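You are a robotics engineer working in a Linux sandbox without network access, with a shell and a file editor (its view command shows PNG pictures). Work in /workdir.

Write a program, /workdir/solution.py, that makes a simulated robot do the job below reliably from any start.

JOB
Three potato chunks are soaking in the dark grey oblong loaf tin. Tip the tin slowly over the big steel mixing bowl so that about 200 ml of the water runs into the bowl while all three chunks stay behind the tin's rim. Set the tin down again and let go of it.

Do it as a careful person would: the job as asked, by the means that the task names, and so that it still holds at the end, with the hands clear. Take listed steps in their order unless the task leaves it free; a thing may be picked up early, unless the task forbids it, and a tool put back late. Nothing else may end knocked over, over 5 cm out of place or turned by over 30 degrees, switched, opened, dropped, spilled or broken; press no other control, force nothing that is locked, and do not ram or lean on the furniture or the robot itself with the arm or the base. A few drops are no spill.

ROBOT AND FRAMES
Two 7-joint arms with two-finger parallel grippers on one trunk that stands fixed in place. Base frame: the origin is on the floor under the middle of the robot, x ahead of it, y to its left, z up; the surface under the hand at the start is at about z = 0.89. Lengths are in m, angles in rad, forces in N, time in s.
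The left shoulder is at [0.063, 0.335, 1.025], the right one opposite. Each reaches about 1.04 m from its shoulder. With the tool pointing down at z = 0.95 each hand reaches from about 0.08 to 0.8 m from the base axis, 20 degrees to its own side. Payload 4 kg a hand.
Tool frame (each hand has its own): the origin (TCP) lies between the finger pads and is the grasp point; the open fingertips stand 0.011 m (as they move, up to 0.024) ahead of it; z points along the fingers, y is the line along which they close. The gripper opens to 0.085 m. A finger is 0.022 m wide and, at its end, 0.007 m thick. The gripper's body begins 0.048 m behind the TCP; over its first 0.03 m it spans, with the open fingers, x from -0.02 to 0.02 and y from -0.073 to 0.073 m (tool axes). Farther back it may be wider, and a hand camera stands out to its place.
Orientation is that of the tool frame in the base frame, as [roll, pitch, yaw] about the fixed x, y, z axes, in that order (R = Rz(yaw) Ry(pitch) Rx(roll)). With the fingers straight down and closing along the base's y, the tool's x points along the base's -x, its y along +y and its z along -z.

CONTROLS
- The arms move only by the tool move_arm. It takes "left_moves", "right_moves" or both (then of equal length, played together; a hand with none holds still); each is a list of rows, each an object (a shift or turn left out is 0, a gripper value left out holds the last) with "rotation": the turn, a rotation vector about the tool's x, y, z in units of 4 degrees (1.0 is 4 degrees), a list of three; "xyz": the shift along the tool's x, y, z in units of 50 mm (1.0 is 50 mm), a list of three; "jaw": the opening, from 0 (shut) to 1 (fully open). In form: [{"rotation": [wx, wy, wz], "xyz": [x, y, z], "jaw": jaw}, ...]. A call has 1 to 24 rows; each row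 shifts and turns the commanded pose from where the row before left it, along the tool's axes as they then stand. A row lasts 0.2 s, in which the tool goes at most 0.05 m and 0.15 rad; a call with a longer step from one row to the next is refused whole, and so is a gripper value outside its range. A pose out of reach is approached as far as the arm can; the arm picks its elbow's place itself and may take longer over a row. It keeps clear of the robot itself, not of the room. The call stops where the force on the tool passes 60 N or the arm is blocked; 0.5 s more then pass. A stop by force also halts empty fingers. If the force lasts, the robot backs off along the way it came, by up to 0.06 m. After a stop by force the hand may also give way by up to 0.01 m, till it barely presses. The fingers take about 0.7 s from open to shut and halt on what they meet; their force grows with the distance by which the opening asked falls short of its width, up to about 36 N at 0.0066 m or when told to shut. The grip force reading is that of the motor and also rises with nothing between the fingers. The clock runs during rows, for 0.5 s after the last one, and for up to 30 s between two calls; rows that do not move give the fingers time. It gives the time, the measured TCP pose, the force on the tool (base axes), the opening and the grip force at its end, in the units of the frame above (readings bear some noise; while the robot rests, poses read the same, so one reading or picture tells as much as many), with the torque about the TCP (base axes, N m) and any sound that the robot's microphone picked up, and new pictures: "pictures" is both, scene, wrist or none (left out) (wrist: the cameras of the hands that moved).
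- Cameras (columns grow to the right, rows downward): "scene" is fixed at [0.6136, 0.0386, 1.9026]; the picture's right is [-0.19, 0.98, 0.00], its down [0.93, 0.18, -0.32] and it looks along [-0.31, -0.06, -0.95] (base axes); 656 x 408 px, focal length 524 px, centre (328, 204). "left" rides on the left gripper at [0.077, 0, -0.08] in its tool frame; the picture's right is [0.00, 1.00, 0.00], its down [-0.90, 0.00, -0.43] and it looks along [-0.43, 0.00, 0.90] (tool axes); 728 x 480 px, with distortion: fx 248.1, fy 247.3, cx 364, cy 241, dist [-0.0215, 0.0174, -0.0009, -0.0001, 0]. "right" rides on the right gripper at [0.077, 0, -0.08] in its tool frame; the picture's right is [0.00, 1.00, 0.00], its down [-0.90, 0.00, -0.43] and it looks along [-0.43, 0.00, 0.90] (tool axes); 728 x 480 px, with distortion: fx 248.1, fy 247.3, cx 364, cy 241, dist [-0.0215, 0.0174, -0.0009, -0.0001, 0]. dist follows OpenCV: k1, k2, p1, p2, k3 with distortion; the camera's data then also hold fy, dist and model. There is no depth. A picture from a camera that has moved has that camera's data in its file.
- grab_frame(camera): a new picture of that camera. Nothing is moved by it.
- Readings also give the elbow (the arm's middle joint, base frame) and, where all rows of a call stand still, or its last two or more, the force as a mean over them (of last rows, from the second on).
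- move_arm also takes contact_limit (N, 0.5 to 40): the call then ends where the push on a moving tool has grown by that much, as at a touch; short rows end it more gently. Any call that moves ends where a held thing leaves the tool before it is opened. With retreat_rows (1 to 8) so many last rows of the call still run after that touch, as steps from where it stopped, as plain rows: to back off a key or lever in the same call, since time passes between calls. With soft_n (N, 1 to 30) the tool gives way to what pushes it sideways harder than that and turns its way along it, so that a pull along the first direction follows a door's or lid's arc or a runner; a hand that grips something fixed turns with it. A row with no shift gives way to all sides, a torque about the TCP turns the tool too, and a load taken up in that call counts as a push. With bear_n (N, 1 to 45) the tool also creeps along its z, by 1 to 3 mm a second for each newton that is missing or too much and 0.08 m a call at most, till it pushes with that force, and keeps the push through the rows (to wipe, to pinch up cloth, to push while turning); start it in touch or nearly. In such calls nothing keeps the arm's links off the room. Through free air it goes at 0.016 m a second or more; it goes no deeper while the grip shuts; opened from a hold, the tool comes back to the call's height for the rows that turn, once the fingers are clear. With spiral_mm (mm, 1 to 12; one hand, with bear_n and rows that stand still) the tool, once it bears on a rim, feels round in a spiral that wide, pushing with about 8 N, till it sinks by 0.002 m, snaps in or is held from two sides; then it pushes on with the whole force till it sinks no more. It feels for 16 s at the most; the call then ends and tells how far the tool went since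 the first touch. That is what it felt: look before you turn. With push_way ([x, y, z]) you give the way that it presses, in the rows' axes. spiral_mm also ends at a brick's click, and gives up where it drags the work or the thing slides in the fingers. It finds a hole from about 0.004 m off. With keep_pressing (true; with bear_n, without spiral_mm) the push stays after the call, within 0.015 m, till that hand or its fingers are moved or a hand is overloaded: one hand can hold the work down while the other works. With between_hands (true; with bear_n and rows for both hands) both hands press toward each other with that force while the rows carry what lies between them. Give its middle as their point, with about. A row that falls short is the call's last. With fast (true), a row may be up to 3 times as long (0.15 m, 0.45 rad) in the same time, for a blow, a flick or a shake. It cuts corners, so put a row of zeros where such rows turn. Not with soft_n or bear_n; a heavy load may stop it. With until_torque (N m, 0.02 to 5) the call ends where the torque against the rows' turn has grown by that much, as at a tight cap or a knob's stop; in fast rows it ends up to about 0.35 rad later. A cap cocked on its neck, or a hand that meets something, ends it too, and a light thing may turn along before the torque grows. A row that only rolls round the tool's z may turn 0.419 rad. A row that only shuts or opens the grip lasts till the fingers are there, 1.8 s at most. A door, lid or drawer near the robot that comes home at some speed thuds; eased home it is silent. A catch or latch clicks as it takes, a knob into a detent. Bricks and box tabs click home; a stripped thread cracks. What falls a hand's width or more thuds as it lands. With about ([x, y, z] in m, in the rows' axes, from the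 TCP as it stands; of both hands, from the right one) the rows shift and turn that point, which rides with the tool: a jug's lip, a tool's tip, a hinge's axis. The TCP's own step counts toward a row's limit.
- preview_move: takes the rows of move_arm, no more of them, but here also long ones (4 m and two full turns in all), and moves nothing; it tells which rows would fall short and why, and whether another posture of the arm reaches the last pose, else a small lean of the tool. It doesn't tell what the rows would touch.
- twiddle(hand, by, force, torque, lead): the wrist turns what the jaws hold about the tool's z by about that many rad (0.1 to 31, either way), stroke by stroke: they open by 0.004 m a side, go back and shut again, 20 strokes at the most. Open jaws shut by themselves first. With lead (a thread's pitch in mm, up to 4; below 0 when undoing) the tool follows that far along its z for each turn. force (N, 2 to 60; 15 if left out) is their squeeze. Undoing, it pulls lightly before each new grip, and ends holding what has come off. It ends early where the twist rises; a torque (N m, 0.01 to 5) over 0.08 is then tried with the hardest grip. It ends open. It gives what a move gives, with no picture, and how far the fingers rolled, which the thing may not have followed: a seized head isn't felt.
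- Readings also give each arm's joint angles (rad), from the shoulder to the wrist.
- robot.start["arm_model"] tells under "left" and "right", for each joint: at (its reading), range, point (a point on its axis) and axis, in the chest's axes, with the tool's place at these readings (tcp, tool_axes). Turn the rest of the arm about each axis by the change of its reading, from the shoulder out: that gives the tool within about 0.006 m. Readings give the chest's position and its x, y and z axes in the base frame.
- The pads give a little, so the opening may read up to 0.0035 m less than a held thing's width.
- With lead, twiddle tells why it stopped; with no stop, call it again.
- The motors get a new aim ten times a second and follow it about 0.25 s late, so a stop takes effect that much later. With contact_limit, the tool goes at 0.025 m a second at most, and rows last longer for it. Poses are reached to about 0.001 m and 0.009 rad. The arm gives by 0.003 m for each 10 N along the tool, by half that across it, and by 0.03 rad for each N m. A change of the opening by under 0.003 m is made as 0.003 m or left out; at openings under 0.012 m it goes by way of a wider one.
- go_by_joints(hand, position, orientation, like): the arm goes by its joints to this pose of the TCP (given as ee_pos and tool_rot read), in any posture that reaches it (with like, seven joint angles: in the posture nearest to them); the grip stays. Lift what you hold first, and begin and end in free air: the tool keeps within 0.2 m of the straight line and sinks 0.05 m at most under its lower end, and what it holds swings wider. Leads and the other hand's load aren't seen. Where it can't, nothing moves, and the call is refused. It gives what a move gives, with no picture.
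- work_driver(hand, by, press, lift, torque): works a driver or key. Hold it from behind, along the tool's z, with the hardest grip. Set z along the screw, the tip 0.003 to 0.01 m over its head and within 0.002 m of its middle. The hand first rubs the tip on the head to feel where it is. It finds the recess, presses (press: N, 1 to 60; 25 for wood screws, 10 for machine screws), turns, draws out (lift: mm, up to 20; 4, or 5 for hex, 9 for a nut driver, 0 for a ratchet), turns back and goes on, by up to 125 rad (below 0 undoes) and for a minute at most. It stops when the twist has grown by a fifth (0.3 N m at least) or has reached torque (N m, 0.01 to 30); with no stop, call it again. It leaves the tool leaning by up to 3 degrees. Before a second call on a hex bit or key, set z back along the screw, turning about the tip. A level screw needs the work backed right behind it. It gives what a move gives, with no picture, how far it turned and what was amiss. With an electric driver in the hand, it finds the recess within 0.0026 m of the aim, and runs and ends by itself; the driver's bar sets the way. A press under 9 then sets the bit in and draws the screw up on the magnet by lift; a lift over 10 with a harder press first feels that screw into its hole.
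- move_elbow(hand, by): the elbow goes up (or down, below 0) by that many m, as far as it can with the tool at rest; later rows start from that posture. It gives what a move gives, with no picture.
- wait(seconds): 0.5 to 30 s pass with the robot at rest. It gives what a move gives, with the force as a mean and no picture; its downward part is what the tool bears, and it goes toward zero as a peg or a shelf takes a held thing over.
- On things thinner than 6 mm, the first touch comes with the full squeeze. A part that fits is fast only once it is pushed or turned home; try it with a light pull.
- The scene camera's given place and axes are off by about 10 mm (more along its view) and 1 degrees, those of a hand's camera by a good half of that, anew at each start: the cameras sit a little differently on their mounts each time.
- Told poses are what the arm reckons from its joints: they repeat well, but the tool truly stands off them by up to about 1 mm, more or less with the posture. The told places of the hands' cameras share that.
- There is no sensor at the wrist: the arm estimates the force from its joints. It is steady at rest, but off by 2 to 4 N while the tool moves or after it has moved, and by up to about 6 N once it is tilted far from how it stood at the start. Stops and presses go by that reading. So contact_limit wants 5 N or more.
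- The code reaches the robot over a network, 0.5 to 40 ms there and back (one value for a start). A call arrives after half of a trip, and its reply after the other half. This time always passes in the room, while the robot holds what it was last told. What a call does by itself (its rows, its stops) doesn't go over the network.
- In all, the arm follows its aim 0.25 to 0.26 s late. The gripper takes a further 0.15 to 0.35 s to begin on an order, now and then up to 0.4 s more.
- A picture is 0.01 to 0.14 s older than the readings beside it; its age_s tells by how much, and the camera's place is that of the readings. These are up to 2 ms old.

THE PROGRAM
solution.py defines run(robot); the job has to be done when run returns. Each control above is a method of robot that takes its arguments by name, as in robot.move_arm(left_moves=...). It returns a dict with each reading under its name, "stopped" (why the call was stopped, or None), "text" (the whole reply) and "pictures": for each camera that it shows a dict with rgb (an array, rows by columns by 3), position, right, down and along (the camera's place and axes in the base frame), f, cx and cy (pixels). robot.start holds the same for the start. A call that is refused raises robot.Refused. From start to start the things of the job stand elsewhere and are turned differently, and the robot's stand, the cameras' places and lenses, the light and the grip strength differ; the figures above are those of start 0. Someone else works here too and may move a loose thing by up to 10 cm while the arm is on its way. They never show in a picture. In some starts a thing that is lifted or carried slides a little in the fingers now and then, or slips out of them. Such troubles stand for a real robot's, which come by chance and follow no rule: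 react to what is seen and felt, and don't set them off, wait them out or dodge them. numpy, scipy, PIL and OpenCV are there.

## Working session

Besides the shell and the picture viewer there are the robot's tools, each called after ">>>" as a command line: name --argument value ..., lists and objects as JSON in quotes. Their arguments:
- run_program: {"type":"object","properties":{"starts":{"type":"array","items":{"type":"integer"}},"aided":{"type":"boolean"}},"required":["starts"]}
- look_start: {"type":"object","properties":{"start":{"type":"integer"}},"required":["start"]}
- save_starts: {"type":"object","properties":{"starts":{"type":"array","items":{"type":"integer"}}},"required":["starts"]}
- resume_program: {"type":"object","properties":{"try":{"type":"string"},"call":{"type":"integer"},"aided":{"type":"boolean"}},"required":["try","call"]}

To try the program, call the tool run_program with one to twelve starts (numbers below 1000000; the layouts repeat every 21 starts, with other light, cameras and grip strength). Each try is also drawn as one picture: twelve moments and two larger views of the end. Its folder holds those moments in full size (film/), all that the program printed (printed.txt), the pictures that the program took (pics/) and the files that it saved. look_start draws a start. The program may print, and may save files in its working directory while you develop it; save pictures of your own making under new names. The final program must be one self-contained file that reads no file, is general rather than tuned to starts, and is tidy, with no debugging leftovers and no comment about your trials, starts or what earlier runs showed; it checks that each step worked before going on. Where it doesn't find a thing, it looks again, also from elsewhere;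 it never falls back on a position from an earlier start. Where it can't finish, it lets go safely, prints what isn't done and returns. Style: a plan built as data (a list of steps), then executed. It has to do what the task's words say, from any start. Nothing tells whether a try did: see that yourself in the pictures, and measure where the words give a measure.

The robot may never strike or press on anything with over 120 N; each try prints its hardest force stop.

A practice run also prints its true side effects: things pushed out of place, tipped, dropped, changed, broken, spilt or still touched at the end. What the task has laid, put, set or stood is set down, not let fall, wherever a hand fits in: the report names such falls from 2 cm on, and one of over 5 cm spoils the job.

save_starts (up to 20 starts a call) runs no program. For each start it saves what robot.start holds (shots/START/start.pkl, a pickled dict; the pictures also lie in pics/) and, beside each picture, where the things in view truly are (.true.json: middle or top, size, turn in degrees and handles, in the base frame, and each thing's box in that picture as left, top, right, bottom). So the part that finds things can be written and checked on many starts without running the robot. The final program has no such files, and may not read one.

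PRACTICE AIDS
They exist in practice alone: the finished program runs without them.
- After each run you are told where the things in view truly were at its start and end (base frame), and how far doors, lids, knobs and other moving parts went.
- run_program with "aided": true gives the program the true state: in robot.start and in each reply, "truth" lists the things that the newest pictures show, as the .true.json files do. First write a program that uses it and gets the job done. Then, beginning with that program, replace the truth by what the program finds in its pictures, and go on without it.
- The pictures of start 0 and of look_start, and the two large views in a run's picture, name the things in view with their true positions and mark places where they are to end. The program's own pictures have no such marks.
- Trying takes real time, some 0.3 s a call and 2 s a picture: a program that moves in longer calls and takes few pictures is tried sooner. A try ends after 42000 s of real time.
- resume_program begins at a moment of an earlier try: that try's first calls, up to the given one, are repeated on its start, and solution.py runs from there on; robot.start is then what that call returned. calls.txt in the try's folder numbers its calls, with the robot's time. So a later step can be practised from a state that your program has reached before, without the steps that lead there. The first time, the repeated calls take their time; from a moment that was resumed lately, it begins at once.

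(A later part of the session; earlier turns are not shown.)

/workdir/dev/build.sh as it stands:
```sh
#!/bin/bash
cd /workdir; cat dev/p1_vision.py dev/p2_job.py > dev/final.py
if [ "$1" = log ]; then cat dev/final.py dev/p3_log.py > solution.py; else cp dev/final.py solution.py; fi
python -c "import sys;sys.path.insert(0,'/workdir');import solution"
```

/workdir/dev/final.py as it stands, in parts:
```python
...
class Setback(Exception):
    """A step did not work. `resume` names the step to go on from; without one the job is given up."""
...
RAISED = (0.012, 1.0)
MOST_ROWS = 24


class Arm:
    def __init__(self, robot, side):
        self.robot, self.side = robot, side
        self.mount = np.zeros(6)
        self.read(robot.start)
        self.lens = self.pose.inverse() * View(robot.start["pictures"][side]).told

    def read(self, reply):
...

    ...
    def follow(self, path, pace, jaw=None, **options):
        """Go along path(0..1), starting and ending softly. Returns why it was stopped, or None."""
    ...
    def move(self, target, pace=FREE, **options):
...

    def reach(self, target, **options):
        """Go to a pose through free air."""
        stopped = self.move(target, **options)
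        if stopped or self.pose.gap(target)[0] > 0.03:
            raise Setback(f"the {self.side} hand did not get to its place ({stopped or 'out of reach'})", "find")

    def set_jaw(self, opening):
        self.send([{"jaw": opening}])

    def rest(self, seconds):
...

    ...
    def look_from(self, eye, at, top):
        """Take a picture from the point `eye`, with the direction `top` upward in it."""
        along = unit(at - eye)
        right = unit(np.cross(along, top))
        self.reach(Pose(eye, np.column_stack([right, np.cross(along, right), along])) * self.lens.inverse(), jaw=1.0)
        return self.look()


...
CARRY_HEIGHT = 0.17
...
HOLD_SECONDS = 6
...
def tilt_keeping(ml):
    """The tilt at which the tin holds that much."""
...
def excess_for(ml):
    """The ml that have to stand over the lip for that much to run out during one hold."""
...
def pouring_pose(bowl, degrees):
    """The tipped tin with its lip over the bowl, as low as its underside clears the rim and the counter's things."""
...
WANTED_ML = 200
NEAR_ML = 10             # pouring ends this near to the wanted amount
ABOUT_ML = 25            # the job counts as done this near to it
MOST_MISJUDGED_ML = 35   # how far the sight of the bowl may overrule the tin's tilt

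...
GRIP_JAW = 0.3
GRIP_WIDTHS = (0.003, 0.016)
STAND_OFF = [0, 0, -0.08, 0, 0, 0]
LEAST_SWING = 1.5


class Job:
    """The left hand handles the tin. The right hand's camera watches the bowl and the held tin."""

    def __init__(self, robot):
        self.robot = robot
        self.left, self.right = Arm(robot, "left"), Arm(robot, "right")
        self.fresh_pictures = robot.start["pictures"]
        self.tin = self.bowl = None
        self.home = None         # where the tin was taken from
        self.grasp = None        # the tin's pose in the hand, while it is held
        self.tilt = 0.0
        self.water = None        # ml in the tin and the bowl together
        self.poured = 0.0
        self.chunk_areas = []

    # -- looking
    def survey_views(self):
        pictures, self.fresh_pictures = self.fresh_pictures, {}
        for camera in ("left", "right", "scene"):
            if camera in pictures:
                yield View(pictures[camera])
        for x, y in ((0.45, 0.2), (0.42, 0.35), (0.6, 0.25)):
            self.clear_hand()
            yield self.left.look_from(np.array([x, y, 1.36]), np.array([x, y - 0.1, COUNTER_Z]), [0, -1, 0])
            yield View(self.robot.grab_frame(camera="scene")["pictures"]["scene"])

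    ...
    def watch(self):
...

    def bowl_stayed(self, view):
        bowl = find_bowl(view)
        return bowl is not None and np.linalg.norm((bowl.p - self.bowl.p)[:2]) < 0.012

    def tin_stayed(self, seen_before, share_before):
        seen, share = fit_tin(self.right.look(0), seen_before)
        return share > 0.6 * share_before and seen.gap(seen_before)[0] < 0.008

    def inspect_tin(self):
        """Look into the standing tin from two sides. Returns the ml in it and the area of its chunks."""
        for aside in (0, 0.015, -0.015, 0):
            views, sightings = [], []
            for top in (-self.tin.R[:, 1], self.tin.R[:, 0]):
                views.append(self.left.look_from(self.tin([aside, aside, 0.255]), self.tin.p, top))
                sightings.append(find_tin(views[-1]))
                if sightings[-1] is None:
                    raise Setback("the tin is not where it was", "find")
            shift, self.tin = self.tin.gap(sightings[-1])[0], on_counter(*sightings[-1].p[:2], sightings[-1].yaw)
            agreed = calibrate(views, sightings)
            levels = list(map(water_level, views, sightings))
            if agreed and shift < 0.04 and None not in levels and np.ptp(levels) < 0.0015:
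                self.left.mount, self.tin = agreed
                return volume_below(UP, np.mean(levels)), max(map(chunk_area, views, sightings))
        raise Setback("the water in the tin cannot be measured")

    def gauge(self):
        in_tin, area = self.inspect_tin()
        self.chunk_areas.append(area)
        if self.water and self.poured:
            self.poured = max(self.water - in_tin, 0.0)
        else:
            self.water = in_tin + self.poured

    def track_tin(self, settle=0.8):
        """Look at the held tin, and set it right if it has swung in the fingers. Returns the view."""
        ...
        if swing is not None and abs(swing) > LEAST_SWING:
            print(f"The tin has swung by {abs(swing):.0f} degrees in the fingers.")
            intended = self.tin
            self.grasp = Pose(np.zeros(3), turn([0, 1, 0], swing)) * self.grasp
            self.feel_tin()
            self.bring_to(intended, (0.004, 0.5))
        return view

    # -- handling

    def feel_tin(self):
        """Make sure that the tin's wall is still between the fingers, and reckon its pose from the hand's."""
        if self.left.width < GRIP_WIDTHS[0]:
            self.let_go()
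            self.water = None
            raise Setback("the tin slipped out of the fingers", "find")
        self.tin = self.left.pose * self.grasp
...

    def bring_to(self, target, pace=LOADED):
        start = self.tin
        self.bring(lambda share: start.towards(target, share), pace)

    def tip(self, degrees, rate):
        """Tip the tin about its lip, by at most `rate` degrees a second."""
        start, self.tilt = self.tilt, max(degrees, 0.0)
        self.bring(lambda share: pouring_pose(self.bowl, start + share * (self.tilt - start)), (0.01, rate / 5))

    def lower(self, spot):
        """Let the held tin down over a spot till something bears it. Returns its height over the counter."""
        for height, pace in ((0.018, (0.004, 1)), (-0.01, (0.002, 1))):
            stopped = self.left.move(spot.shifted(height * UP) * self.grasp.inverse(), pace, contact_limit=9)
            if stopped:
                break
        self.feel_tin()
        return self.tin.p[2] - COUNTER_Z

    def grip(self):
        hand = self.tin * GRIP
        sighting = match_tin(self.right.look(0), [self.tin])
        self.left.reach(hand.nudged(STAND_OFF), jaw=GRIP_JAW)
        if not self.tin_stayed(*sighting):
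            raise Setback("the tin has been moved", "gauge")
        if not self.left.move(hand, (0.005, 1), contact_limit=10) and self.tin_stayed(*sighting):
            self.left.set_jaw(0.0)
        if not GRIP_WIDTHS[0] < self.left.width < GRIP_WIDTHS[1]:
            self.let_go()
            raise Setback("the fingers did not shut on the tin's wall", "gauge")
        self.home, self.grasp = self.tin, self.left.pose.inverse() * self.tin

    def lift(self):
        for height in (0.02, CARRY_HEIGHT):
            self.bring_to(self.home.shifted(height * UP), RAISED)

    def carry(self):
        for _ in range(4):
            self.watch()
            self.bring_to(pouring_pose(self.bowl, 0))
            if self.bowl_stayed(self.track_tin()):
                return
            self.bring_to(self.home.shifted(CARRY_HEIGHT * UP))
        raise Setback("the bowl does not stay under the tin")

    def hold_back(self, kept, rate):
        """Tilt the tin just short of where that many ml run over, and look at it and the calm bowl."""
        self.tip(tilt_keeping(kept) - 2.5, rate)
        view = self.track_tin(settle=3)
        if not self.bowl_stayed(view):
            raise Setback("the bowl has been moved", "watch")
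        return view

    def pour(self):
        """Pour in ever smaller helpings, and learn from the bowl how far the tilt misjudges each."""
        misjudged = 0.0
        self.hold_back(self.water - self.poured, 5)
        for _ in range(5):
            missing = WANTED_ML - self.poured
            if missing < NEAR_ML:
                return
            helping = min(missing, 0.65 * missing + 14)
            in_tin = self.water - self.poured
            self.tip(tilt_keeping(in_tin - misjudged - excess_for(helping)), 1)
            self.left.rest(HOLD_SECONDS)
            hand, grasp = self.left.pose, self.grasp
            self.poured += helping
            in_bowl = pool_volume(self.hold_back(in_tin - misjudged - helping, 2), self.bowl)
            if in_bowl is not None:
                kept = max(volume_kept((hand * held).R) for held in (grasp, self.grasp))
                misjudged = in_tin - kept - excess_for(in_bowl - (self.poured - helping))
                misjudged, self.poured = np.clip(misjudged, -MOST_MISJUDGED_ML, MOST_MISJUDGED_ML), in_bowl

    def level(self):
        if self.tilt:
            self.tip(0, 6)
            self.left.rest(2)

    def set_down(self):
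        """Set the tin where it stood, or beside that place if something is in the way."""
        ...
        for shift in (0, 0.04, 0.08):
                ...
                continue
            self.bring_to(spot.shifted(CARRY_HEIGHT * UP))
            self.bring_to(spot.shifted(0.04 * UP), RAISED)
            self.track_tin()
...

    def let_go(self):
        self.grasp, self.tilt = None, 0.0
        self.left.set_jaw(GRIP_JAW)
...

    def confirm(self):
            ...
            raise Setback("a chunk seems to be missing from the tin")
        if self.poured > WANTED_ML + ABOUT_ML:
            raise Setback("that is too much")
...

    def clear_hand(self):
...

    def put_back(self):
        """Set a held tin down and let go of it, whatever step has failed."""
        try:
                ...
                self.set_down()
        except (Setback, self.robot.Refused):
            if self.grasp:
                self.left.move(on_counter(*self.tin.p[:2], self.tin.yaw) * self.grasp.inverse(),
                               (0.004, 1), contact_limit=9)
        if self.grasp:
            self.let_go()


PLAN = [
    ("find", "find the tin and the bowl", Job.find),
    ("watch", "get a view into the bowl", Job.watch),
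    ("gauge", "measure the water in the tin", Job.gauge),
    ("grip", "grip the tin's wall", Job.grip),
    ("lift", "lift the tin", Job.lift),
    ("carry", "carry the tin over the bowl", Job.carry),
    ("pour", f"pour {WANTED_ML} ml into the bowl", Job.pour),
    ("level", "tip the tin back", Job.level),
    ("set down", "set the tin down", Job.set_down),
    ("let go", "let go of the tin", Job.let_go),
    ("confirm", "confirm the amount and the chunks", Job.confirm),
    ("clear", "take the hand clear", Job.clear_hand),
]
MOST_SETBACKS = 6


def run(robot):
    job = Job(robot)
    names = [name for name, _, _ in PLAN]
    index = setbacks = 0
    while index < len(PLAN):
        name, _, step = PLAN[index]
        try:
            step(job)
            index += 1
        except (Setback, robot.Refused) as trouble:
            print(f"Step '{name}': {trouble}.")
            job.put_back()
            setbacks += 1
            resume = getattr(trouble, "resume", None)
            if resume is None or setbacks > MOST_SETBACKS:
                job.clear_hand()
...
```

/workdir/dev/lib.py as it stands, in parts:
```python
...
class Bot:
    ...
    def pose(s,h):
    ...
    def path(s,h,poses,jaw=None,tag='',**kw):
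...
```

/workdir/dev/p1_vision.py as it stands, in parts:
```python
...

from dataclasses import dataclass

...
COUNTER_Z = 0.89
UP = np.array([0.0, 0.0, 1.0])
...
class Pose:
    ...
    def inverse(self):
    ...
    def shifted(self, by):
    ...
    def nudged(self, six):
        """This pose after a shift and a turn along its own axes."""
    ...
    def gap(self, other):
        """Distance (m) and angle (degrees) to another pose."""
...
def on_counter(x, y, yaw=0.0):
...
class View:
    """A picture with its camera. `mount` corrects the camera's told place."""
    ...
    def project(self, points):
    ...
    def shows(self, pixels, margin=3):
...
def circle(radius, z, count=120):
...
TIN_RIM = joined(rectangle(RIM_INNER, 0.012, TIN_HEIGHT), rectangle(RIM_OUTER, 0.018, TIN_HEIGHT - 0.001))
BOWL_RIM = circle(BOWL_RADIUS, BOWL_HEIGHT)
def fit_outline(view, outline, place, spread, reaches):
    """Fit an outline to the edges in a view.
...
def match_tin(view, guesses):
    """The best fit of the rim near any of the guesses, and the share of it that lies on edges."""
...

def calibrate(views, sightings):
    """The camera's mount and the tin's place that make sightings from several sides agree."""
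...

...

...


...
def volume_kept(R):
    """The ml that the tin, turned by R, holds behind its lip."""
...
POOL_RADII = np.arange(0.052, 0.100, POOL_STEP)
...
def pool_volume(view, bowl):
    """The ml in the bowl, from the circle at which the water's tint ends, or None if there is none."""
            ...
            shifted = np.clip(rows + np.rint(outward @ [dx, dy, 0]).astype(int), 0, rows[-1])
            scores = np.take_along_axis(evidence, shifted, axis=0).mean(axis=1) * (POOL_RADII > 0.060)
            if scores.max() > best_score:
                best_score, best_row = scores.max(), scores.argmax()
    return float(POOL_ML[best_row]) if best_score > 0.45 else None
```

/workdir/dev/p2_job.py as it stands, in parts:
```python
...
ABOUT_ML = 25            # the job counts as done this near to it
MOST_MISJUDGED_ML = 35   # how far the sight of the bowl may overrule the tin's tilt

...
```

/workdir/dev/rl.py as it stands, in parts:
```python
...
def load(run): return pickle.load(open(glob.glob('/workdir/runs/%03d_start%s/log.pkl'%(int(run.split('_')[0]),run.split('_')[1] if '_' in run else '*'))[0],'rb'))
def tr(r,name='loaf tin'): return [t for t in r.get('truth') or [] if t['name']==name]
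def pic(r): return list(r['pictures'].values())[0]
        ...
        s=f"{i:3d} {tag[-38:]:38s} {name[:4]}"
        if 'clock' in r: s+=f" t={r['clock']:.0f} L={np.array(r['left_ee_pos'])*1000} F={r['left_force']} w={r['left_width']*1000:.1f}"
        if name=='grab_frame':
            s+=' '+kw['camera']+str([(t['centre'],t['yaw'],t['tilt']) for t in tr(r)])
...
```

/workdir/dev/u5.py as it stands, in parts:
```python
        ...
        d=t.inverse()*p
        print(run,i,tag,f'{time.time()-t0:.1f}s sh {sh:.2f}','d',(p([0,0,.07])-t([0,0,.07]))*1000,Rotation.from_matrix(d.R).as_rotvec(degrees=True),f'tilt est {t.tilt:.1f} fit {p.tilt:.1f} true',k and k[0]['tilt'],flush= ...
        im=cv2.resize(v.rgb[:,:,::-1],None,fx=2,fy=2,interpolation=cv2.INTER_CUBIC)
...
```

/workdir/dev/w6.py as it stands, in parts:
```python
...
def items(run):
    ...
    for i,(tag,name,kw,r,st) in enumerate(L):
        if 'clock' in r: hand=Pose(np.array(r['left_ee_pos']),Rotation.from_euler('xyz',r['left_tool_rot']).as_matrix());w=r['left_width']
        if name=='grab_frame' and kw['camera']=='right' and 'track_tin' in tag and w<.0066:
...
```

```bash
cd /workdir/dev; cp p2_job.py p2_011.py; python - <<'E'
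s=open('p1_vision.py').read()
s=s.replace('''def calibrate(views, sightings):''','''def rim_share(view, bowl):
    """The share of the bowl's rim that shows at this pose. Chance edges give up to about 0.4."""
    return fit_outline(view, BOWL_RIM, bowl.shifted, np.array([0.003, 0.003, 0.001]), (3, 2))[1].mean()


def calibrate(views, sightings):''')
s=s.replace("(POOL_RADII > 0.060)","(POOL_RADII > 0.064)").replace("best_score > 0.45 else","best_score > 0.33 else")
open('p1_vision.py','w').write(s)

s=open('p2_job.py').read()
def rep(a,b):
    global s
    assert s.count(a)==1,(s.count(a),a)
    s=s.replace(a,b)
def between(a,b,new):
    global s
    i=s.index(a);j=s.index(b,i) if b else len(s)
    s=s[:i]+new+s[j:]

rep('''        self.read(robot.start)
''','''        self.read(robot.start)
        self.parked = self.pose
''')
between("    def reach(self, target","    def set_jaw",'''    def reach(self, target, within=0.01, **options):
        """Go to a pose through free air."""
        stopped = self.move(target, **options)
        if stopped or self.pose.gap(target)[0] > within:
            raise Setback(f"the {self.side} hand did not get to its place ({stopped or 'out of reach'})", "find")

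    def park(self):
        """Rise, and return to the pose and the posture in which the arm began."""
        if self.pose.gap(self.parked)[0] > 0.01:
            self.move(self.pose.shifted(max(0, FREE_Z - self.pose.p[2]) * UP))
            position, orientation, like = (list(self.robot.start[f"{self.side}_{name}"])
                                           for name in ("ee_pos", "tool_rot", "joint angles"))
            with suppress(self.robot.Refused):
                self.read(self.robot.go_by_joints(hand=self.side, position=position, orientation=orientation, like=like))

''')
rep("MOST_ROWS = 24\n","MOST_ROWS = 24\nFREE_Z = 1.17            # a hand is clear of the things on the counter at this height\n")
rep('''        self.reach(Pose(eye, np.column_stack([right, np.cross(along, right), along])) * self.lens.inverse(), jaw=1.0)
''','''        camera = Pose(eye, np.column_stack([right, np.cross(along, right), along]))
        self.reach(camera * self.lens.inverse(), within=0.1, jaw=1.0)
''')
rep("ABOUT_ML = 25            # the job counts as done this near to it\n","SHORT_ML = 20            # if more than this is missing in the end, the tin is taken up again\nOVER_ML = 35             # more than this over the wanted amount is reported\n")
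rep('''GRIP_WIDTHS = (0.003, 0.016)
STAND_OFF = [0, 0, -0.08, 0, 0, 0]
LEAST_SWING = 1.5
''','''STAND_OFF = [0, 0, -0.08, 0, 0, 0]
LIFT_STEPS = 8
LEAST_SWING = 1.7

# As the tin slides down, its rim wedges the fingers apart: their opening tells how far it has sunk.
FIRM_WIDTHS = (0.003, 0.0076)
SINKING = ([0.0065, 0.0078, 0.0088, 0.0105], [0.0, 0.012, 0.023, 0.030])
''')
rep('''        self.tilt = 0.0
        self.water = None ''','''        self.sunk = self.tilt = 0.0
        self.least_rim_share = 0.48
        self.water = None ''')
rep('''        self.poured = 0.0
''','''        self.poured = 0.0
        self.short = True        # whether water was still wanted when the tin was last gauged
''')
rep('''        for x, y in ((0.45, 0.2), (0.42, 0.35), (0.6, 0.25)):
            self.clear_hand()
''','''        for x, y in ((0.45, 0.2), (0.42, 0.35), (0.6, 0.25)):
            self.left.park()
''')
between("    def bowl_stayed","    def tin_stayed","")
rep('''        for aside in (0, 0.015, -0.015, 0):
''','''        self.left.park()
        for aside in (0, 0.015, -0.015, 0):
''')
rep('''            self.water = in_tin + self.poured
''','''            self.water = in_tin + self.poured
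        self.short = self.poured < WANTED_ML - SHORT_ML
''')
between("    # -- handling","    def bring_to",'''    def look_over_bowl(self, settle):
        """Look at the held tin and the bowl under it. Returns the view."""
        view = self.track_tin(settle)
        if rim_share(view, self.bowl) < self.least_rim_share:
            self.least_rim_share *= 0.85
            raise Setback("the bowl does not show under the tin", "carry")
        return view

    # -- handling

    def feel_tin(self):
        """Make sure that the tin is still between the fingers, and reckon its pose from the hand's."""
        if self.left.width < FIRM_WIDTHS[0]:
            self.let_go()
            self.water = None
            raise Setback("the tin slipped out of the fingers", "find")
        further = np.interp(self.left.width, *SINKING) - self.sunk
        if further > 0.002:
            self.sunk, self.grasp = self.sunk + further, self.grasp.shifted([0, 0, further])
        self.tin = self.left.pose * self.grasp

    def holds_firmly(self):
        return FIRM_WIDTHS[0] < self.left.width < FIRM_WIDTHS[1]

    def check_hold(self):
        if not self.holds_firmly():
            raise Setback("the tin has slid down in the fingers", "gauge")

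    def bring(self, path, pace):
        """Take the held tin along path(0..1)."""
        hand = self.grasp.inverse()
        stopped = self.left.follow(lambda share: path(share) * hand, pace)
        self.feel_tin()
        if stopped or self.left.pose.gap(path(1) * hand)[0] > 0.015:
            raise Setback(f"the tin did not get to its place ({stopped or 'out of reach'})", "find")

''')
between("    def lower(self","    def grip(self",'''    def lower(self, spot):
        """Let the held tin down over a spot till it bears on something. Returns its height over the counter."""
        self.left.move(spot.shifted(-0.02 * UP) * self.grasp.inverse(), (0.003, 1), contact_limit=15)
        self.feel_tin()
        return self.tin.p[2] - COUNTER_Z

''')
rep("if not GRIP_WIDTHS[0] < self.left.width < GRIP_WIDTHS[1]:","if not self.holds_firmly():")
between("    def lift(self","    def level(self",'''    def lift(self):
        """Lift a little at a time, and feel after each rise whether the hold is still firm."""
        for height in np.linspace(0, CARRY_HEIGHT, LIFT_STEPS + 1)[1:]:
            self.bring_to(self.home.shifted(height * UP), RAISED)
            self.check_hold()

    def carry(self):
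        self.level()
        self.hover(self.home)
        self.watch()
        self.check_hold()
        self.bring_to(pouring_pose(self.bowl, 0))
        self.check_hold()
        self.look_over_bowl(0.8)

    def hold_back(self, kept, rate):
        """Tilt the tin just short of where that many ml run over. Returns the ml that the calm bowl shows."""
        self.tip(tilt_keeping(kept) - 3, rate)
        return pool_volume(self.look_over_bowl(3), self.bowl)

    def pour(self):
        """Pour in ever smaller helpings, and learn from the bowl how far the tilt misjudges each."""
        shown = self.hold_back(self.water - self.poured, 5)
        unshown = self.poured - shown if shown and abs(self.poured - shown) < MOST_MISJUDGED_ML else 0.0
        misjudged = 0.0
        for _ in range(5):
            missing = WANTED_ML - self.poured
            if missing < NEAR_ML:
                return
            self.check_hold()
            helping = min(missing, 0.65 * missing + 12)
            before, in_tin = self.poured, self.water - self.poured
            self.tip(tilt_keeping(in_tin - misjudged - excess_for(helping)), 1)
            self.poured += helping
            self.left.rest(HOLD_SECONDS)
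            hand, grasp = self.left.pose, self.grasp
            shown = self.hold_back(in_tin - misjudged - helping, 2)
            if shown:
                self.poured = shown + unshown
                kept = max(volume_kept((hand * held).R) for held in (grasp, self.grasp))
                misjudged = in_tin - kept - excess_for(self.poured - before)
                misjudged = np.clip(misjudged, -MOST_MISJUDGED_ML, MOST_MISJUDGED_ML)

''')
rep('''    def tip(self, degrees, rate):''','''    def hover(self, spot):
        """Bring the tin over a spot, unless it is there."""
        if np.linalg.norm((spot.p - self.tin.p)[:2]) > 0.025:
            self.bring_to(spot.shifted(CARRY_HEIGHT * UP))

    def tip(self, degrees, rate):''')
between("            self.bring_to(spot.shifted(CARRY_HEIGHT * UP))\n            self.bring_to(spot.shifted(0.04","    def let_go",'''            self.hover(spot)
            if self.tin.p[2] > COUNTER_Z + 0.06:
                self.bring_to(spot.shifted(0.05 * UP), RAISED)
                if self.holds_firmly():
                    self.track_tin()
            if self.lower(spot) < 0.035:
                self.tin = spot
                return
            self.bring_to(spot.shifted(CARRY_HEIGHT * UP), RAISED)
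        raise Setback("the tin did not come down on the counter")

''')
rep("self.grasp, self.tilt = None, 0.0","self.grasp, self.sunk, self.tilt = None, 0.0, 0.0")
between("        if self.poured > WANTED_ML + ABOUT_ML","    def put_back",'''        if self.poured > WANTED_ML + OVER_ML:
            raise Setback("that is too much")
        if self.short:
            raise Setback("that is too little", "grip")

    def clear(self):
        self.left.park()

''')
between("        except (Setback, self.robot.Refused):\n            if self.grasp:",None,'''        except (Setback, self.robot.Refused):
            with suppress(Setback, self.robot.Refused):
                if self.grasp:
                    self.lower(on_counter(*self.tin.p[:2], self.tin.yaw))
        if self.grasp:
            self.let_go()


# Name, what it does, action, and whether it is needed only while the bowl is short of water.
PLAN = [
    ("find", "find the tin and the bowl", Job.find, False),
    ("watch", "get a view into the bowl", Job.watch, False),
    ("gauge", "measure the water in the tin", Job.gauge, False),
    ("grip", "grip the tin's wall", Job.grip, True),
    ("lift", "lift the tin", Job.lift, True),
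    ("carry", "carry the tin over the bowl", Job.carry, True),
    ("pour", f"pour {WANTED_ML} ml into the bowl", Job.pour, True),
    ("level", "tip the tin back", Job.level, True),
    ("set down", "set the tin down", Job.set_down, True),
    ("let go", "let go of the tin", Job.let_go, True),
    ("confirm", "confirm the amount and the chunks", Job.confirm, False),
    ("clear", "take the hand clear", Job.clear, False),
]
MOST_SETBACKS = 12


def run(robot):
    job = Job(robot)
    names = [step[0] for step in PLAN]
    index = setbacks = 0
    while index < len(PLAN):
        name, _, action, only_if_short = PLAN[index]
        try:
            if job.short or not only_if_short:
                action(job)
            index += 1
        except (Setback, robot.Refused) as trouble:
            print(f"Step '{name}': {trouble}.")
            setbacks += 1
            resume = getattr(trouble, "resume", None) if setbacks <= MOST_SETBACKS else None
            if resume != "carry":
                job.put_back()
            if resume is None:
                job.clear()
                undone = "; ".join(step[1] for step in PLAN[index:-1])
                print(f"Not done: {undone}. About {job.poured:.0f} ml have been poured.")
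                return
            index = names.index(resume)
    print("Done.")
''')
open('p2_job.py','w').write(s)
s=open('p1_vision.py').read()
s=s.replace("from dataclasses import dataclass","from contextlib import suppress\nfrom dataclasses import dataclass")
open('p1_vision.py','w').write(s)
E
./build.sh log; python -m pyflakes final.py 2>/dev/null; awk 'length>122' final.py; python w5.py 11_3 11_9 2>&1 | tail -4
```

```text
           ~~~~~~~~~~~~~~~~~~~~~~~~~~~~~~~~~~~~~~~~~~~~~~~~~~~~~~~^^
    raise self._value
TypeError: cannot unpack non-iterable NoneType object
```

```bash
cd /workdir/dev; python - <<'E'
s=open('p2_job.py').read()
a='''            self.tip(tilt_keeping(in_tin - misjudged - excess_for(helping)), 1)
            self.poured += helping
'''
b='''            self.poured += helping
            self.tip(tilt_keeping(in_tin - misjudged - excess_for(helping)), 1)
'''
assert a in s
open('p2_job.py','w').write(s.replace(a,b))
E
./build.sh log
```

```text
(no output)
```

>>> run_program --starts '[1,3,9]' --aided true

```text
start 1: the program ran to its end; ended at 303 s after 112 calls; force stops 0; side effects: none; picture: runs/012_start1/film.png
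truly, at the start (base frame, m): loaf tin middle [0.48, 0.17, 0.925], turned 180.0 degrees; steel mixing bowl middle [0.482, -0.125, 0.952], turned 87.0 degrees; potato chunk middle [0.416, 0.168, 0.907], turned -179.0 degrees; potato chunk middle [0.481, 0.168, 0.91], turned 179.0 degrees; potato chunk middle [0.546, 0.169, 0.909], turned 180.0 degrees; wire clasp middle [0.73, -0.237, 1.029], turned to 0.0 degrees (shut 0.0, open 150.0); rosemary sprig middle [0.496, -0.453, 0.966], turned 134.0 degrees; red onion slice middle [0.535, -0.416, 0.938], turned -153.0 degrees
truly, at the end (base frame, m): loaf tin middle [0.475, 0.174, 0.925], turned 180.0 degrees; steel mixing bowl middle [0.482, -0.125, 0.952], turned 87.0 degrees; wire clasp middle [0.73, -0.237, 1.029], turned to 0.0 degrees (shut 0.0, open 150.0); potato chunk middle [0.391, 0.147, 0.907], turned -176.0 degrees; potato chunk middle [0.385, 0.187, 0.909], turned 113.0 degrees; potato chunk middle [0.461, -0.462, 0.931], turned -125.0 degrees; potato chunk middle [0.578, -0.427, 0.934], turned -58.0 degrees; orange pepper strip middle [0.461, -0.478, 0.948], turned 161.0 degrees; potato chunk middle [0.431, 0.148, 0.91], turned -89.0 degrees; green pepper strip middle [0.414, -0.468, 0.939], turned 178.0 degrees; salt jar lid middle [0.753, -0.288, 1.03], turned to -0.0 degrees (shut 0.0, open 125.0); red pepper strip middle [0.431, -0.496, 0.945], turned -143.0 degrees; rosemary sprig middle [0.371, -0.496, 0.958], turned 16.0 degrees; tomato wedge middle [0.567, -0.457, 0.928], turned -26.0 degrees; potato chunk middle [0.404, -0.487, 0.939], turned 109.0 degrees; potato chunk middle [0.366, -0.496, 0.931], turned -56.0 degrees
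truly, parts that move: wire clasp turns from 0 (shut) to 150 (open) degrees: 0 at the start, 0 to 0 on the way, 0 at the end; salt jar lid turns from 0 (shut) to 125 (open) degrees: -0 at the start, -0 to -0 on the way, -0 at the end; cutlery drawer slides from 0 (shut) to 400 (open) mm: 0 at the start, 0 to 0 on the way, 0 at the end
Step 'carry': the tin has slid down in the fingers.
The tin has swung by 4 degrees in the fingers.
The tin has swung by 4 degrees in the fingers.
By the tin's level, 216 ml have been poured.
Done.

start 3: the program ran to its end; ended at 233 s after 82 calls; force stops 0; side effects: none; picture: runs/012_start3/film.png
truly, at the start (base frame, m): loaf tin middle [0.43, 0.22, 0.925], turned 180.0 degrees; steel mixing bowl middle [0.435, -0.11, 0.952], turned 2.0 degrees; potato chunk middle [0.367, 0.218, 0.907], turned -180.0 degrees; potato chunk middle [0.431, 0.218, 0.91], turned 179.0 degrees; potato chunk middle [0.496, 0.219, 0.909], turned -180.0 degrees; wire clasp middle [0.68, -0.187, 1.029], turned to 0.0 degrees (shut 0.0, open 150.0); rosemary sprig middle [0.447, -0.403, 0.966], turned 134.0 degrees; red onion slice middle [0.485, -0.366, 0.938], turned -153.0 degrees; salt jar lid middle [0.704, -0.238, 1.03], turned to -0.0 degrees (shut 0.0, open 125.0); red onion slice middle [0.495, -0.378, 0.936], turned 134.0 degrees; potato chunk middle [0.454, -0.384, 0.923], turned 114.0 degrees; green pepper strip middle [0.364, -0.418, 0.939], turned 178.0 degrees; potato chunk middle [0.411, -0.412, 0.931], turned -125.0 degrees; orange pepper strip middle [0.411, -0.428, 0.948], turned 161.0 degrees; potato chunk middle [0.528, -0.377, 0.934], turned -58.0 degrees; rosemary sprig middle [0.321, -0.446, 0.958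], turned 16.0 degrees
truly, at the end (base frame, m): loaf tin middle [0.429, 0.22, 0.925], turned 180.0 degrees; steel mixing bowl middle [0.435, -0.11, 0.952], turned 2.0 degrees; rosemary sprig middle [0.447, -0.403, 0.966], turned 134.0 degrees; red onion slice middle [0.485, -0.366, 0.938], turned -153.0 degrees; potato chunk middle [0.454, -0.384, 0.923], turned 114.0 degrees; wire clasp middle [0.68, -0.187, 1.029], turned to 0.0 degrees (shut 0.0, open 150.0); orange pepper strip middle [0.411, -0.428, 0.948], turned 161.0 degrees; potato chunk middle [0.528, -0.377, 0.934], turned -58.0 degrees; potato chunk middle [0.411, -0.412, 0.931], turned -125.0 degrees; green pepper strip middle [0.364, -0.418, 0.939], turned 178.0 degrees; potato chunk middle [0.452, -0.42, 0.933], turned -14.0 degrees; potato chunk middle [0.5, -0.426, 0.944], turned -33.0 degrees; potato chunk middle [0.345, 0.195, 0.907], turned -174.0 degrees; potato chunk middle [0.381, 0.195, 0.91], turned -176.0 degrees; tomato wedge middle [0.517, -0.407, 0.928], turned -26.0 degrees; salt jar lid middle [0.704, -0.238, 1.03], turned to -0.0 degrees (shut 0.0, open 125.0)
truly, parts that move: wire clasp turns from 0 (shut) to 150 (open) degrees: 0 at the start, 0 to 0 on the way, 0 at the end; salt jar lid turns from 0 (shut) to 125 (open) degrees: -0 at the start, -0 to -0 on the way, -0 at the end
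The tin has swung by 3 degrees in the fingers.
By the tin's level, 219 ml have been poured.
Done.

start 9: the program ran to its end; ended at 207 s after 76 calls; force stops 0; side effects: none; picture: runs/012_start9/film.png
truly, at the start (base frame, m): loaf tin middle [0.48, 0.17, 0.925], turned 180.0 degrees; steel mixing bowl middle [0.484, -0.172, 0.952], turned 23.0 degrees; potato chunk middle [0.416, 0.168, 0.907], turned -179.0 degrees; potato chunk middle [0.481, 0.168, 0.91], turned 179.0 degrees; potato chunk middle [0.546, 0.169, 0.909], turned 180.0 degrees; rosemary sprig middle [0.496, -0.453, 0.966], turned 134.0 degrees; green pepper strip middle [0.414, -0.468, 0.939], turned 178.0 degrees; rosemary sprig middle [0.371, -0.496, 0.958], turned 16.0 degrees; red onion slice middle [0.535, -0.416, 0.938], turned -153.0 degrees; potato chunk middle [0.461, -0.462, 0.931], turned -125.0 degrees; orange pepper strip middle [0.461, -0.478, 0.948], turned 161.0 degrees; potato chunk middle [0.404, -0.487, 0.939], turned 109.0 degrees; potato chunk middle [0.504, -0.434, 0.923], turned 114.0 degrees; potato chunk middle [0.366, -0.496, 0.931], turned -56.0 degrees; red pepper strip middle [0.431, -0.496, 0.945], turned -143.0 degrees; red onion slice middle [0.545, -0.428, 0.936], turned 134.0 degrees
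truly, at the end (base frame, m): loaf tin middle [0.478, 0.171, 0.925], turned 179.0 degrees; steel mixing bowl middle [0.484, -0.172, 0.952], turned 23.0 degrees; rosemary sprig middle [0.496, -0.453, 0.966], turned 134.0 degrees; red onion slice middle [0.535, -0.416, 0.938], turned -153.0 degrees; red onion slice middle [0.545, -0.428, 0.936], turned 134.0 degrees; potato chunk middle [0.504, -0.434, 0.923], turned 114.0 degrees; orange pepper strip middle [0.461, -0.478, 0.948], turned 161.0 degrees; potato chunk middle [0.461, -0.462, 0.931], turned -125.0 degrees; green pepper strip middle [0.414, -0.468, 0.939], turned 178.0 degrees; potato chunk middle [0.578, -0.427, 0.934], turned -58.0 degrees; potato chunk middle [0.502, -0.47, 0.933], turned -14.0 degrees; potato chunk middle [0.55, -0.476, 0.944], turned -33.0 degrees; rosemary sprig middle [0.371, -0.496, 0.958], turned 16.0 degrees; potato chunk middle [0.404, -0.487, 0.939], turned 109.0 degrees; wire clasp middle [0.73, -0.237, 1.029], turned to 0.0 degrees (shut 0.0, open 150.0); tomato wedge middle [0.567, -0.457, 0.928], turned -26.0 degrees
truly, parts that move: wire clasp turns from 0 (shut) to 150 (open) degrees: 0 at the start, 0 to 0 on the way, 0 at the end
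The tin has swung by 3 degrees in the fingers.
By the tin's level, 194 ml have been poured.
Done.
```

```bash
cd /workdir/dev; python v2.py 12_1 12_3 12_9 | cut -c1-420; echo; python w4.py 12_1 12_3 12_9
```

```text
== 12_1
#16 t=40 g=26.8 w=6.4 | lift [z947 F-11] [z969 F-10] [z990 F-10] [z1012 F-11] [z1032 F-11] [z1053 F-12] [z1075 F-12] [z1096 F-11] | carr (dz-1 t-0) w=7.7 | put_ w=7.9 w=7.7 
#49 t=115 g=26.9 w=6.4 | lift [z947 F-11] [z968 F-10] [z990 F-13] [z1011 F-12] [z1032 F-10] [z1054 F-10] [z1075 F-11] [z1095 F-12] | carr (dz0 t-0) (dz-1 t-0) | pour (dz-1 t-1) (dz-0 t-1) w=7.3 (dz-3 t-2) (dz-1 t2) | leve w=7.7 | set_ w=7.3 
== 12_3
#16 t=39 g=31.7 w=6.4 | lift [z947 F-9] [z968 F-10] [z989 F-8] [z1010 F-10] [z1032 F-8] [z1053 F-10] [z1074 F-9] [z1095 F-8] | carr (dz0 t-0) w=6.7 (dz-4 t3) | pour (dz-3 t-0) (dz-3 t1) (dz-2 t0) (dz-3 t1) | leve w=6.4 | set_ w=6.7 (dz-3 t1) 
== 12_9
#16 t=39 g=33.4 w=6.0 | lift w=6.4 [z948 F-12] [z967 F-10] [z990 F-11] [z1011 F-10] w=6.9 [z1031 F-11] [z1057 F-11] [z1078 F-11] [z1099 F-10] | carr (dz0 t3) (dz1 t3) | pour (dz1 t0) (dz-2 t-0) (dz-2 t0) | leve | set_ (dz-2 t1) 

12_1 #6 lvl 32.5=542 #9 lvl 32.7=545 #39 lvl 32.7=546 #42 lvl 32.8=549 <tilt 23.6 kept 356 W547> [75 pour r69.2=144 p142] <tilt 25.6 kept 314 W547> [83 pour r69.8=151 p192] <tilt 24.7 kept 338 W547> [91 pour r73.3=206 p195] #107 lvl 21.3=331 #110 lvl 21.3=332 

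12_3 #6 lvl 31.1=515 #9 lvl 31.1=516 <tilt 25.1 kept 328 W516> [44 pour r69.0=140 p142] <tilt 27.3 kept 287 W516> [52 pour r71.8=182 p191] <tilt 28.0 kept 265 W516> [59 pour r73.3=206 p200] [67 set_ r73.3=206 p206] #77 lvl 19.2=294 #80 lvl 19.5=299 

12_9 #6 lvl 32.1=535 #9 lvl 32.2=537 <tilt 24.1 kept 348 W536> [44 pour r68.8=137 p142] <tilt 26.3 kept 306 W536> [52 pour r72.8=198 p190] [61 set_ r72.3=190 p198] #71 lvl 21.8=340 #74 lvl 22.0=344 
```

View /workdir/runs/012_start1/film.png

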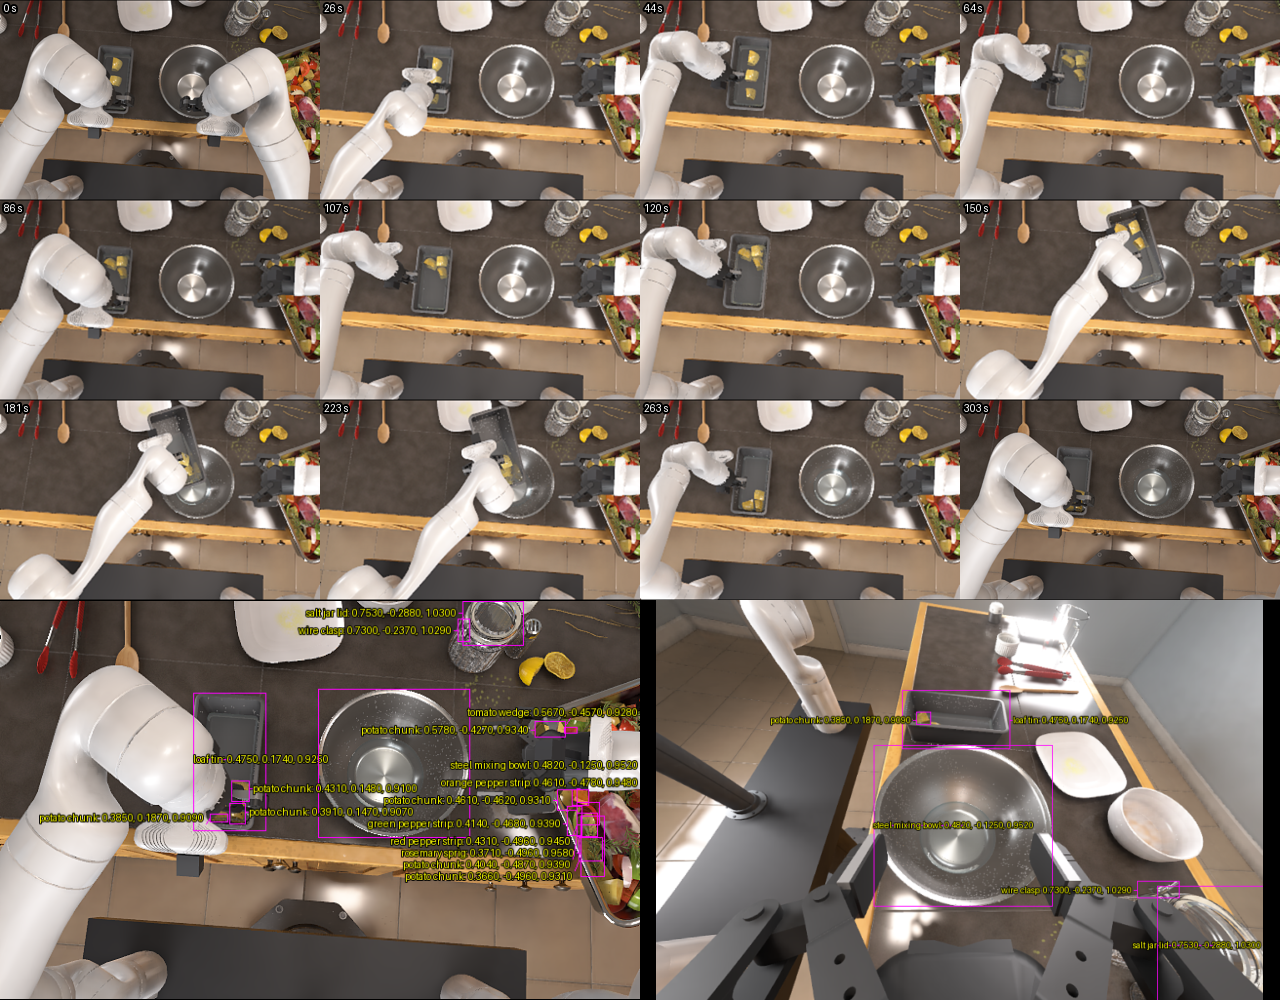

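```bash
cd /workdir/dev; cat > w7.py <<'E'
from rl import *
L=load(sys.argv[1]);ims=[]
for i,(tag,name,kw,r,st) in enumerate(L):
    if 'clock' in r: hand=Pose(np.array(r['left_ee_pos']),Rotation.from_euler('xyz',r['left_tool_rot']).as_matrix());w=r['left_width']
    if name=='grab_frame' and kw['camera']=='right' and 'track_tin' in tag:
        v=View(pic(r));g=Pose(*st['grasp']);t=hand*g;k=tr(r)
        p,sh=match_tin(v,[hand.nudged([0,0,0,0,a,0])*g for a in np.radians(np.arange(-12,12.1,1))])
        d=t.inverse()*p
        print(i,tag[:5],f'sh {sh:.2f}',Rotation.from_matrix(d.R).as_rotvec(degrees=True),f'tilt est {t.tilt:.1f} fit {p.tilt:.1f} true',k and k[0]['tilt'],k and (p([0,0,.035])-k[0]['centre'])*1000)
        im=cv2.resize(v.rgb[:,:,::-1],None,fx=2,fy=2,interpolation=cv2.INTER_CUBIC)
        for q in v.project(p(TIN_RIM[0]))[::3]: cv2.circle(im,tuple(np.rint(q*2+.5).astype(int)),1,(0,0,255),-1)
        cv2.putText(im,f'{i}',(570,20),0,.6,(0,255,255));ims.append(im[:500,560:1280])
ims=ims[-4:]
cv2.imwrite('m.png',np.vstack([np.hstack(ims[:2]),np.hstack(ims[2:])]))
E
python w7.py 12_1
```

```text
63 carry sh 0.76 [ 0.   0.6 -0.6] tilt est 0.4 fit 0.8 true 0 [-3.3  5.1 -2.6]
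67 pour/ sh 0.77 [ 0.9  0.3 -0.6] tilt est 14.6 fit 14.6 true 14 [-3.   7.4 -4. ]
75 pour/ sh 0.68 [ 0.8  0.3 -0.7] tilt est 18.7 fit 18.6 true 18 [-3.2  8.2 -4.4]
83 pour/ sh 0.70 [-0.7  4.2 -0.7] tilt est 20.7 fit 16.5 true 19 [-4.   4.6 -2.8]
91 pour/ sh 0.70 [ 1.8 -1.4  0.2] tilt est 19.9 fit 21.8 true 22 [-3.5  8.  -4.1]
```

View /workdir/dev/m.png

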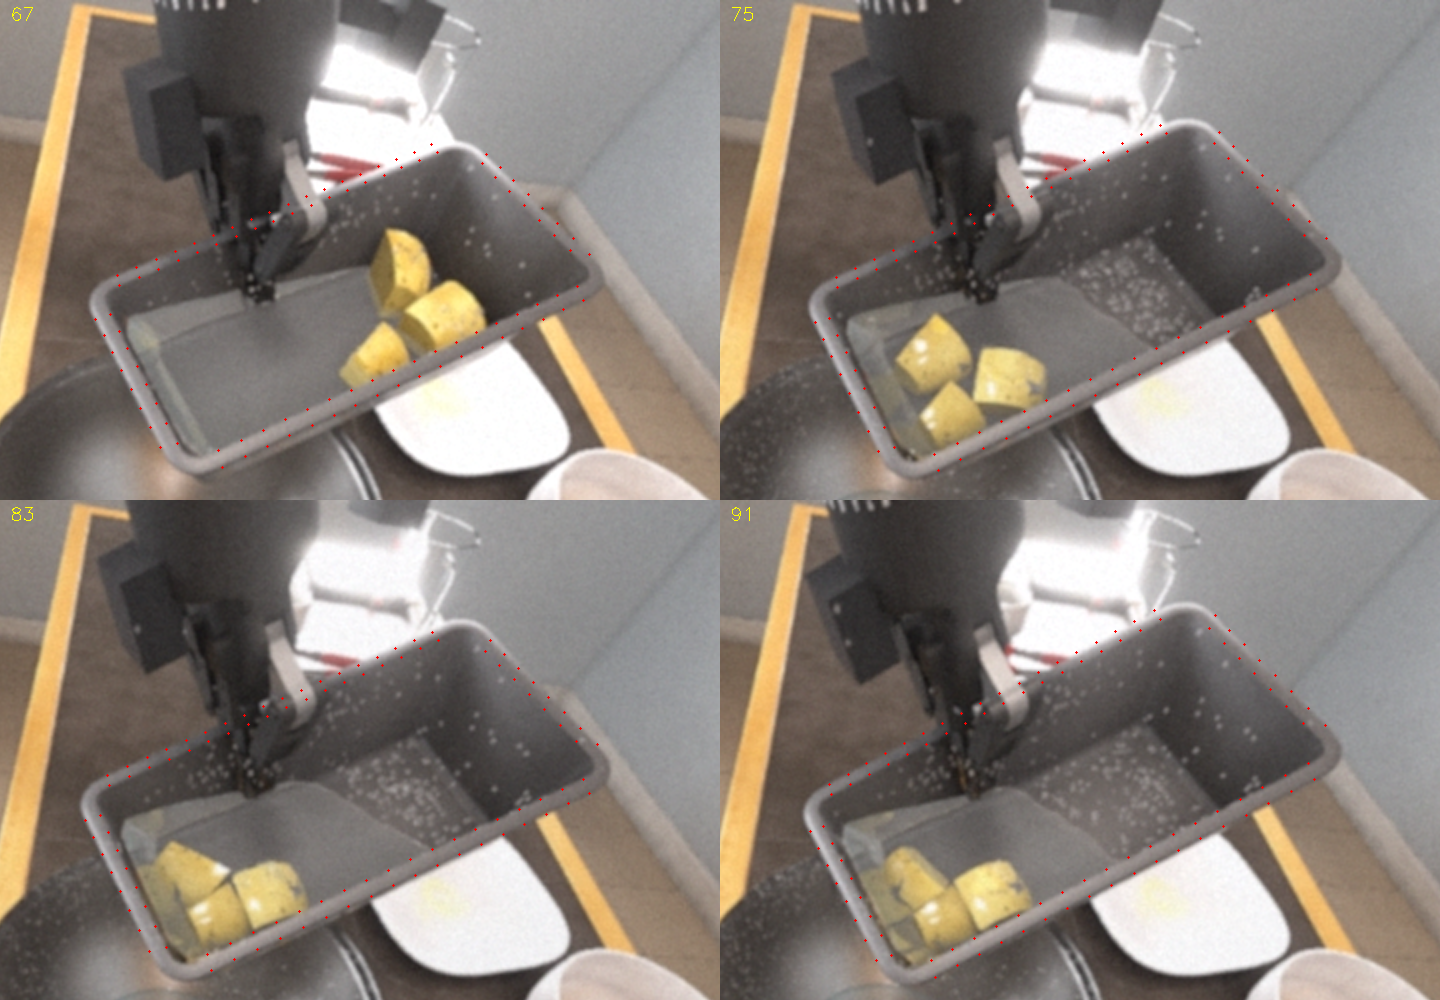

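```bash
cd /workdir/dev; python - <<'E'
s=open('p2_job.py').read()
def rep(a,b):
    global s
    assert s.count(a)==1,(s.count(a),a)
    s=s.replace(a,b)
rep("        for _ in range(5):\n            missing","        for margin in MARGINS_ML:\n            missing")
rep("helping = min(missing, 0.65 * missing + 12)","helping = max(missing - margin, LEAST_HELPING_ML)")
rep("MOST_MISJUDGED_ML = 35 ","MARGINS_ML = (55, 9, 4, 2, 0)    # each helping aims this much short of the wanted amount\nLEAST_HELPING_ML = 8\nMOST_MISJUDGED_ML = 35 ")
open('p2_job.py','w').write(s)
E
./build.sh log
```

```text
(no output)
```

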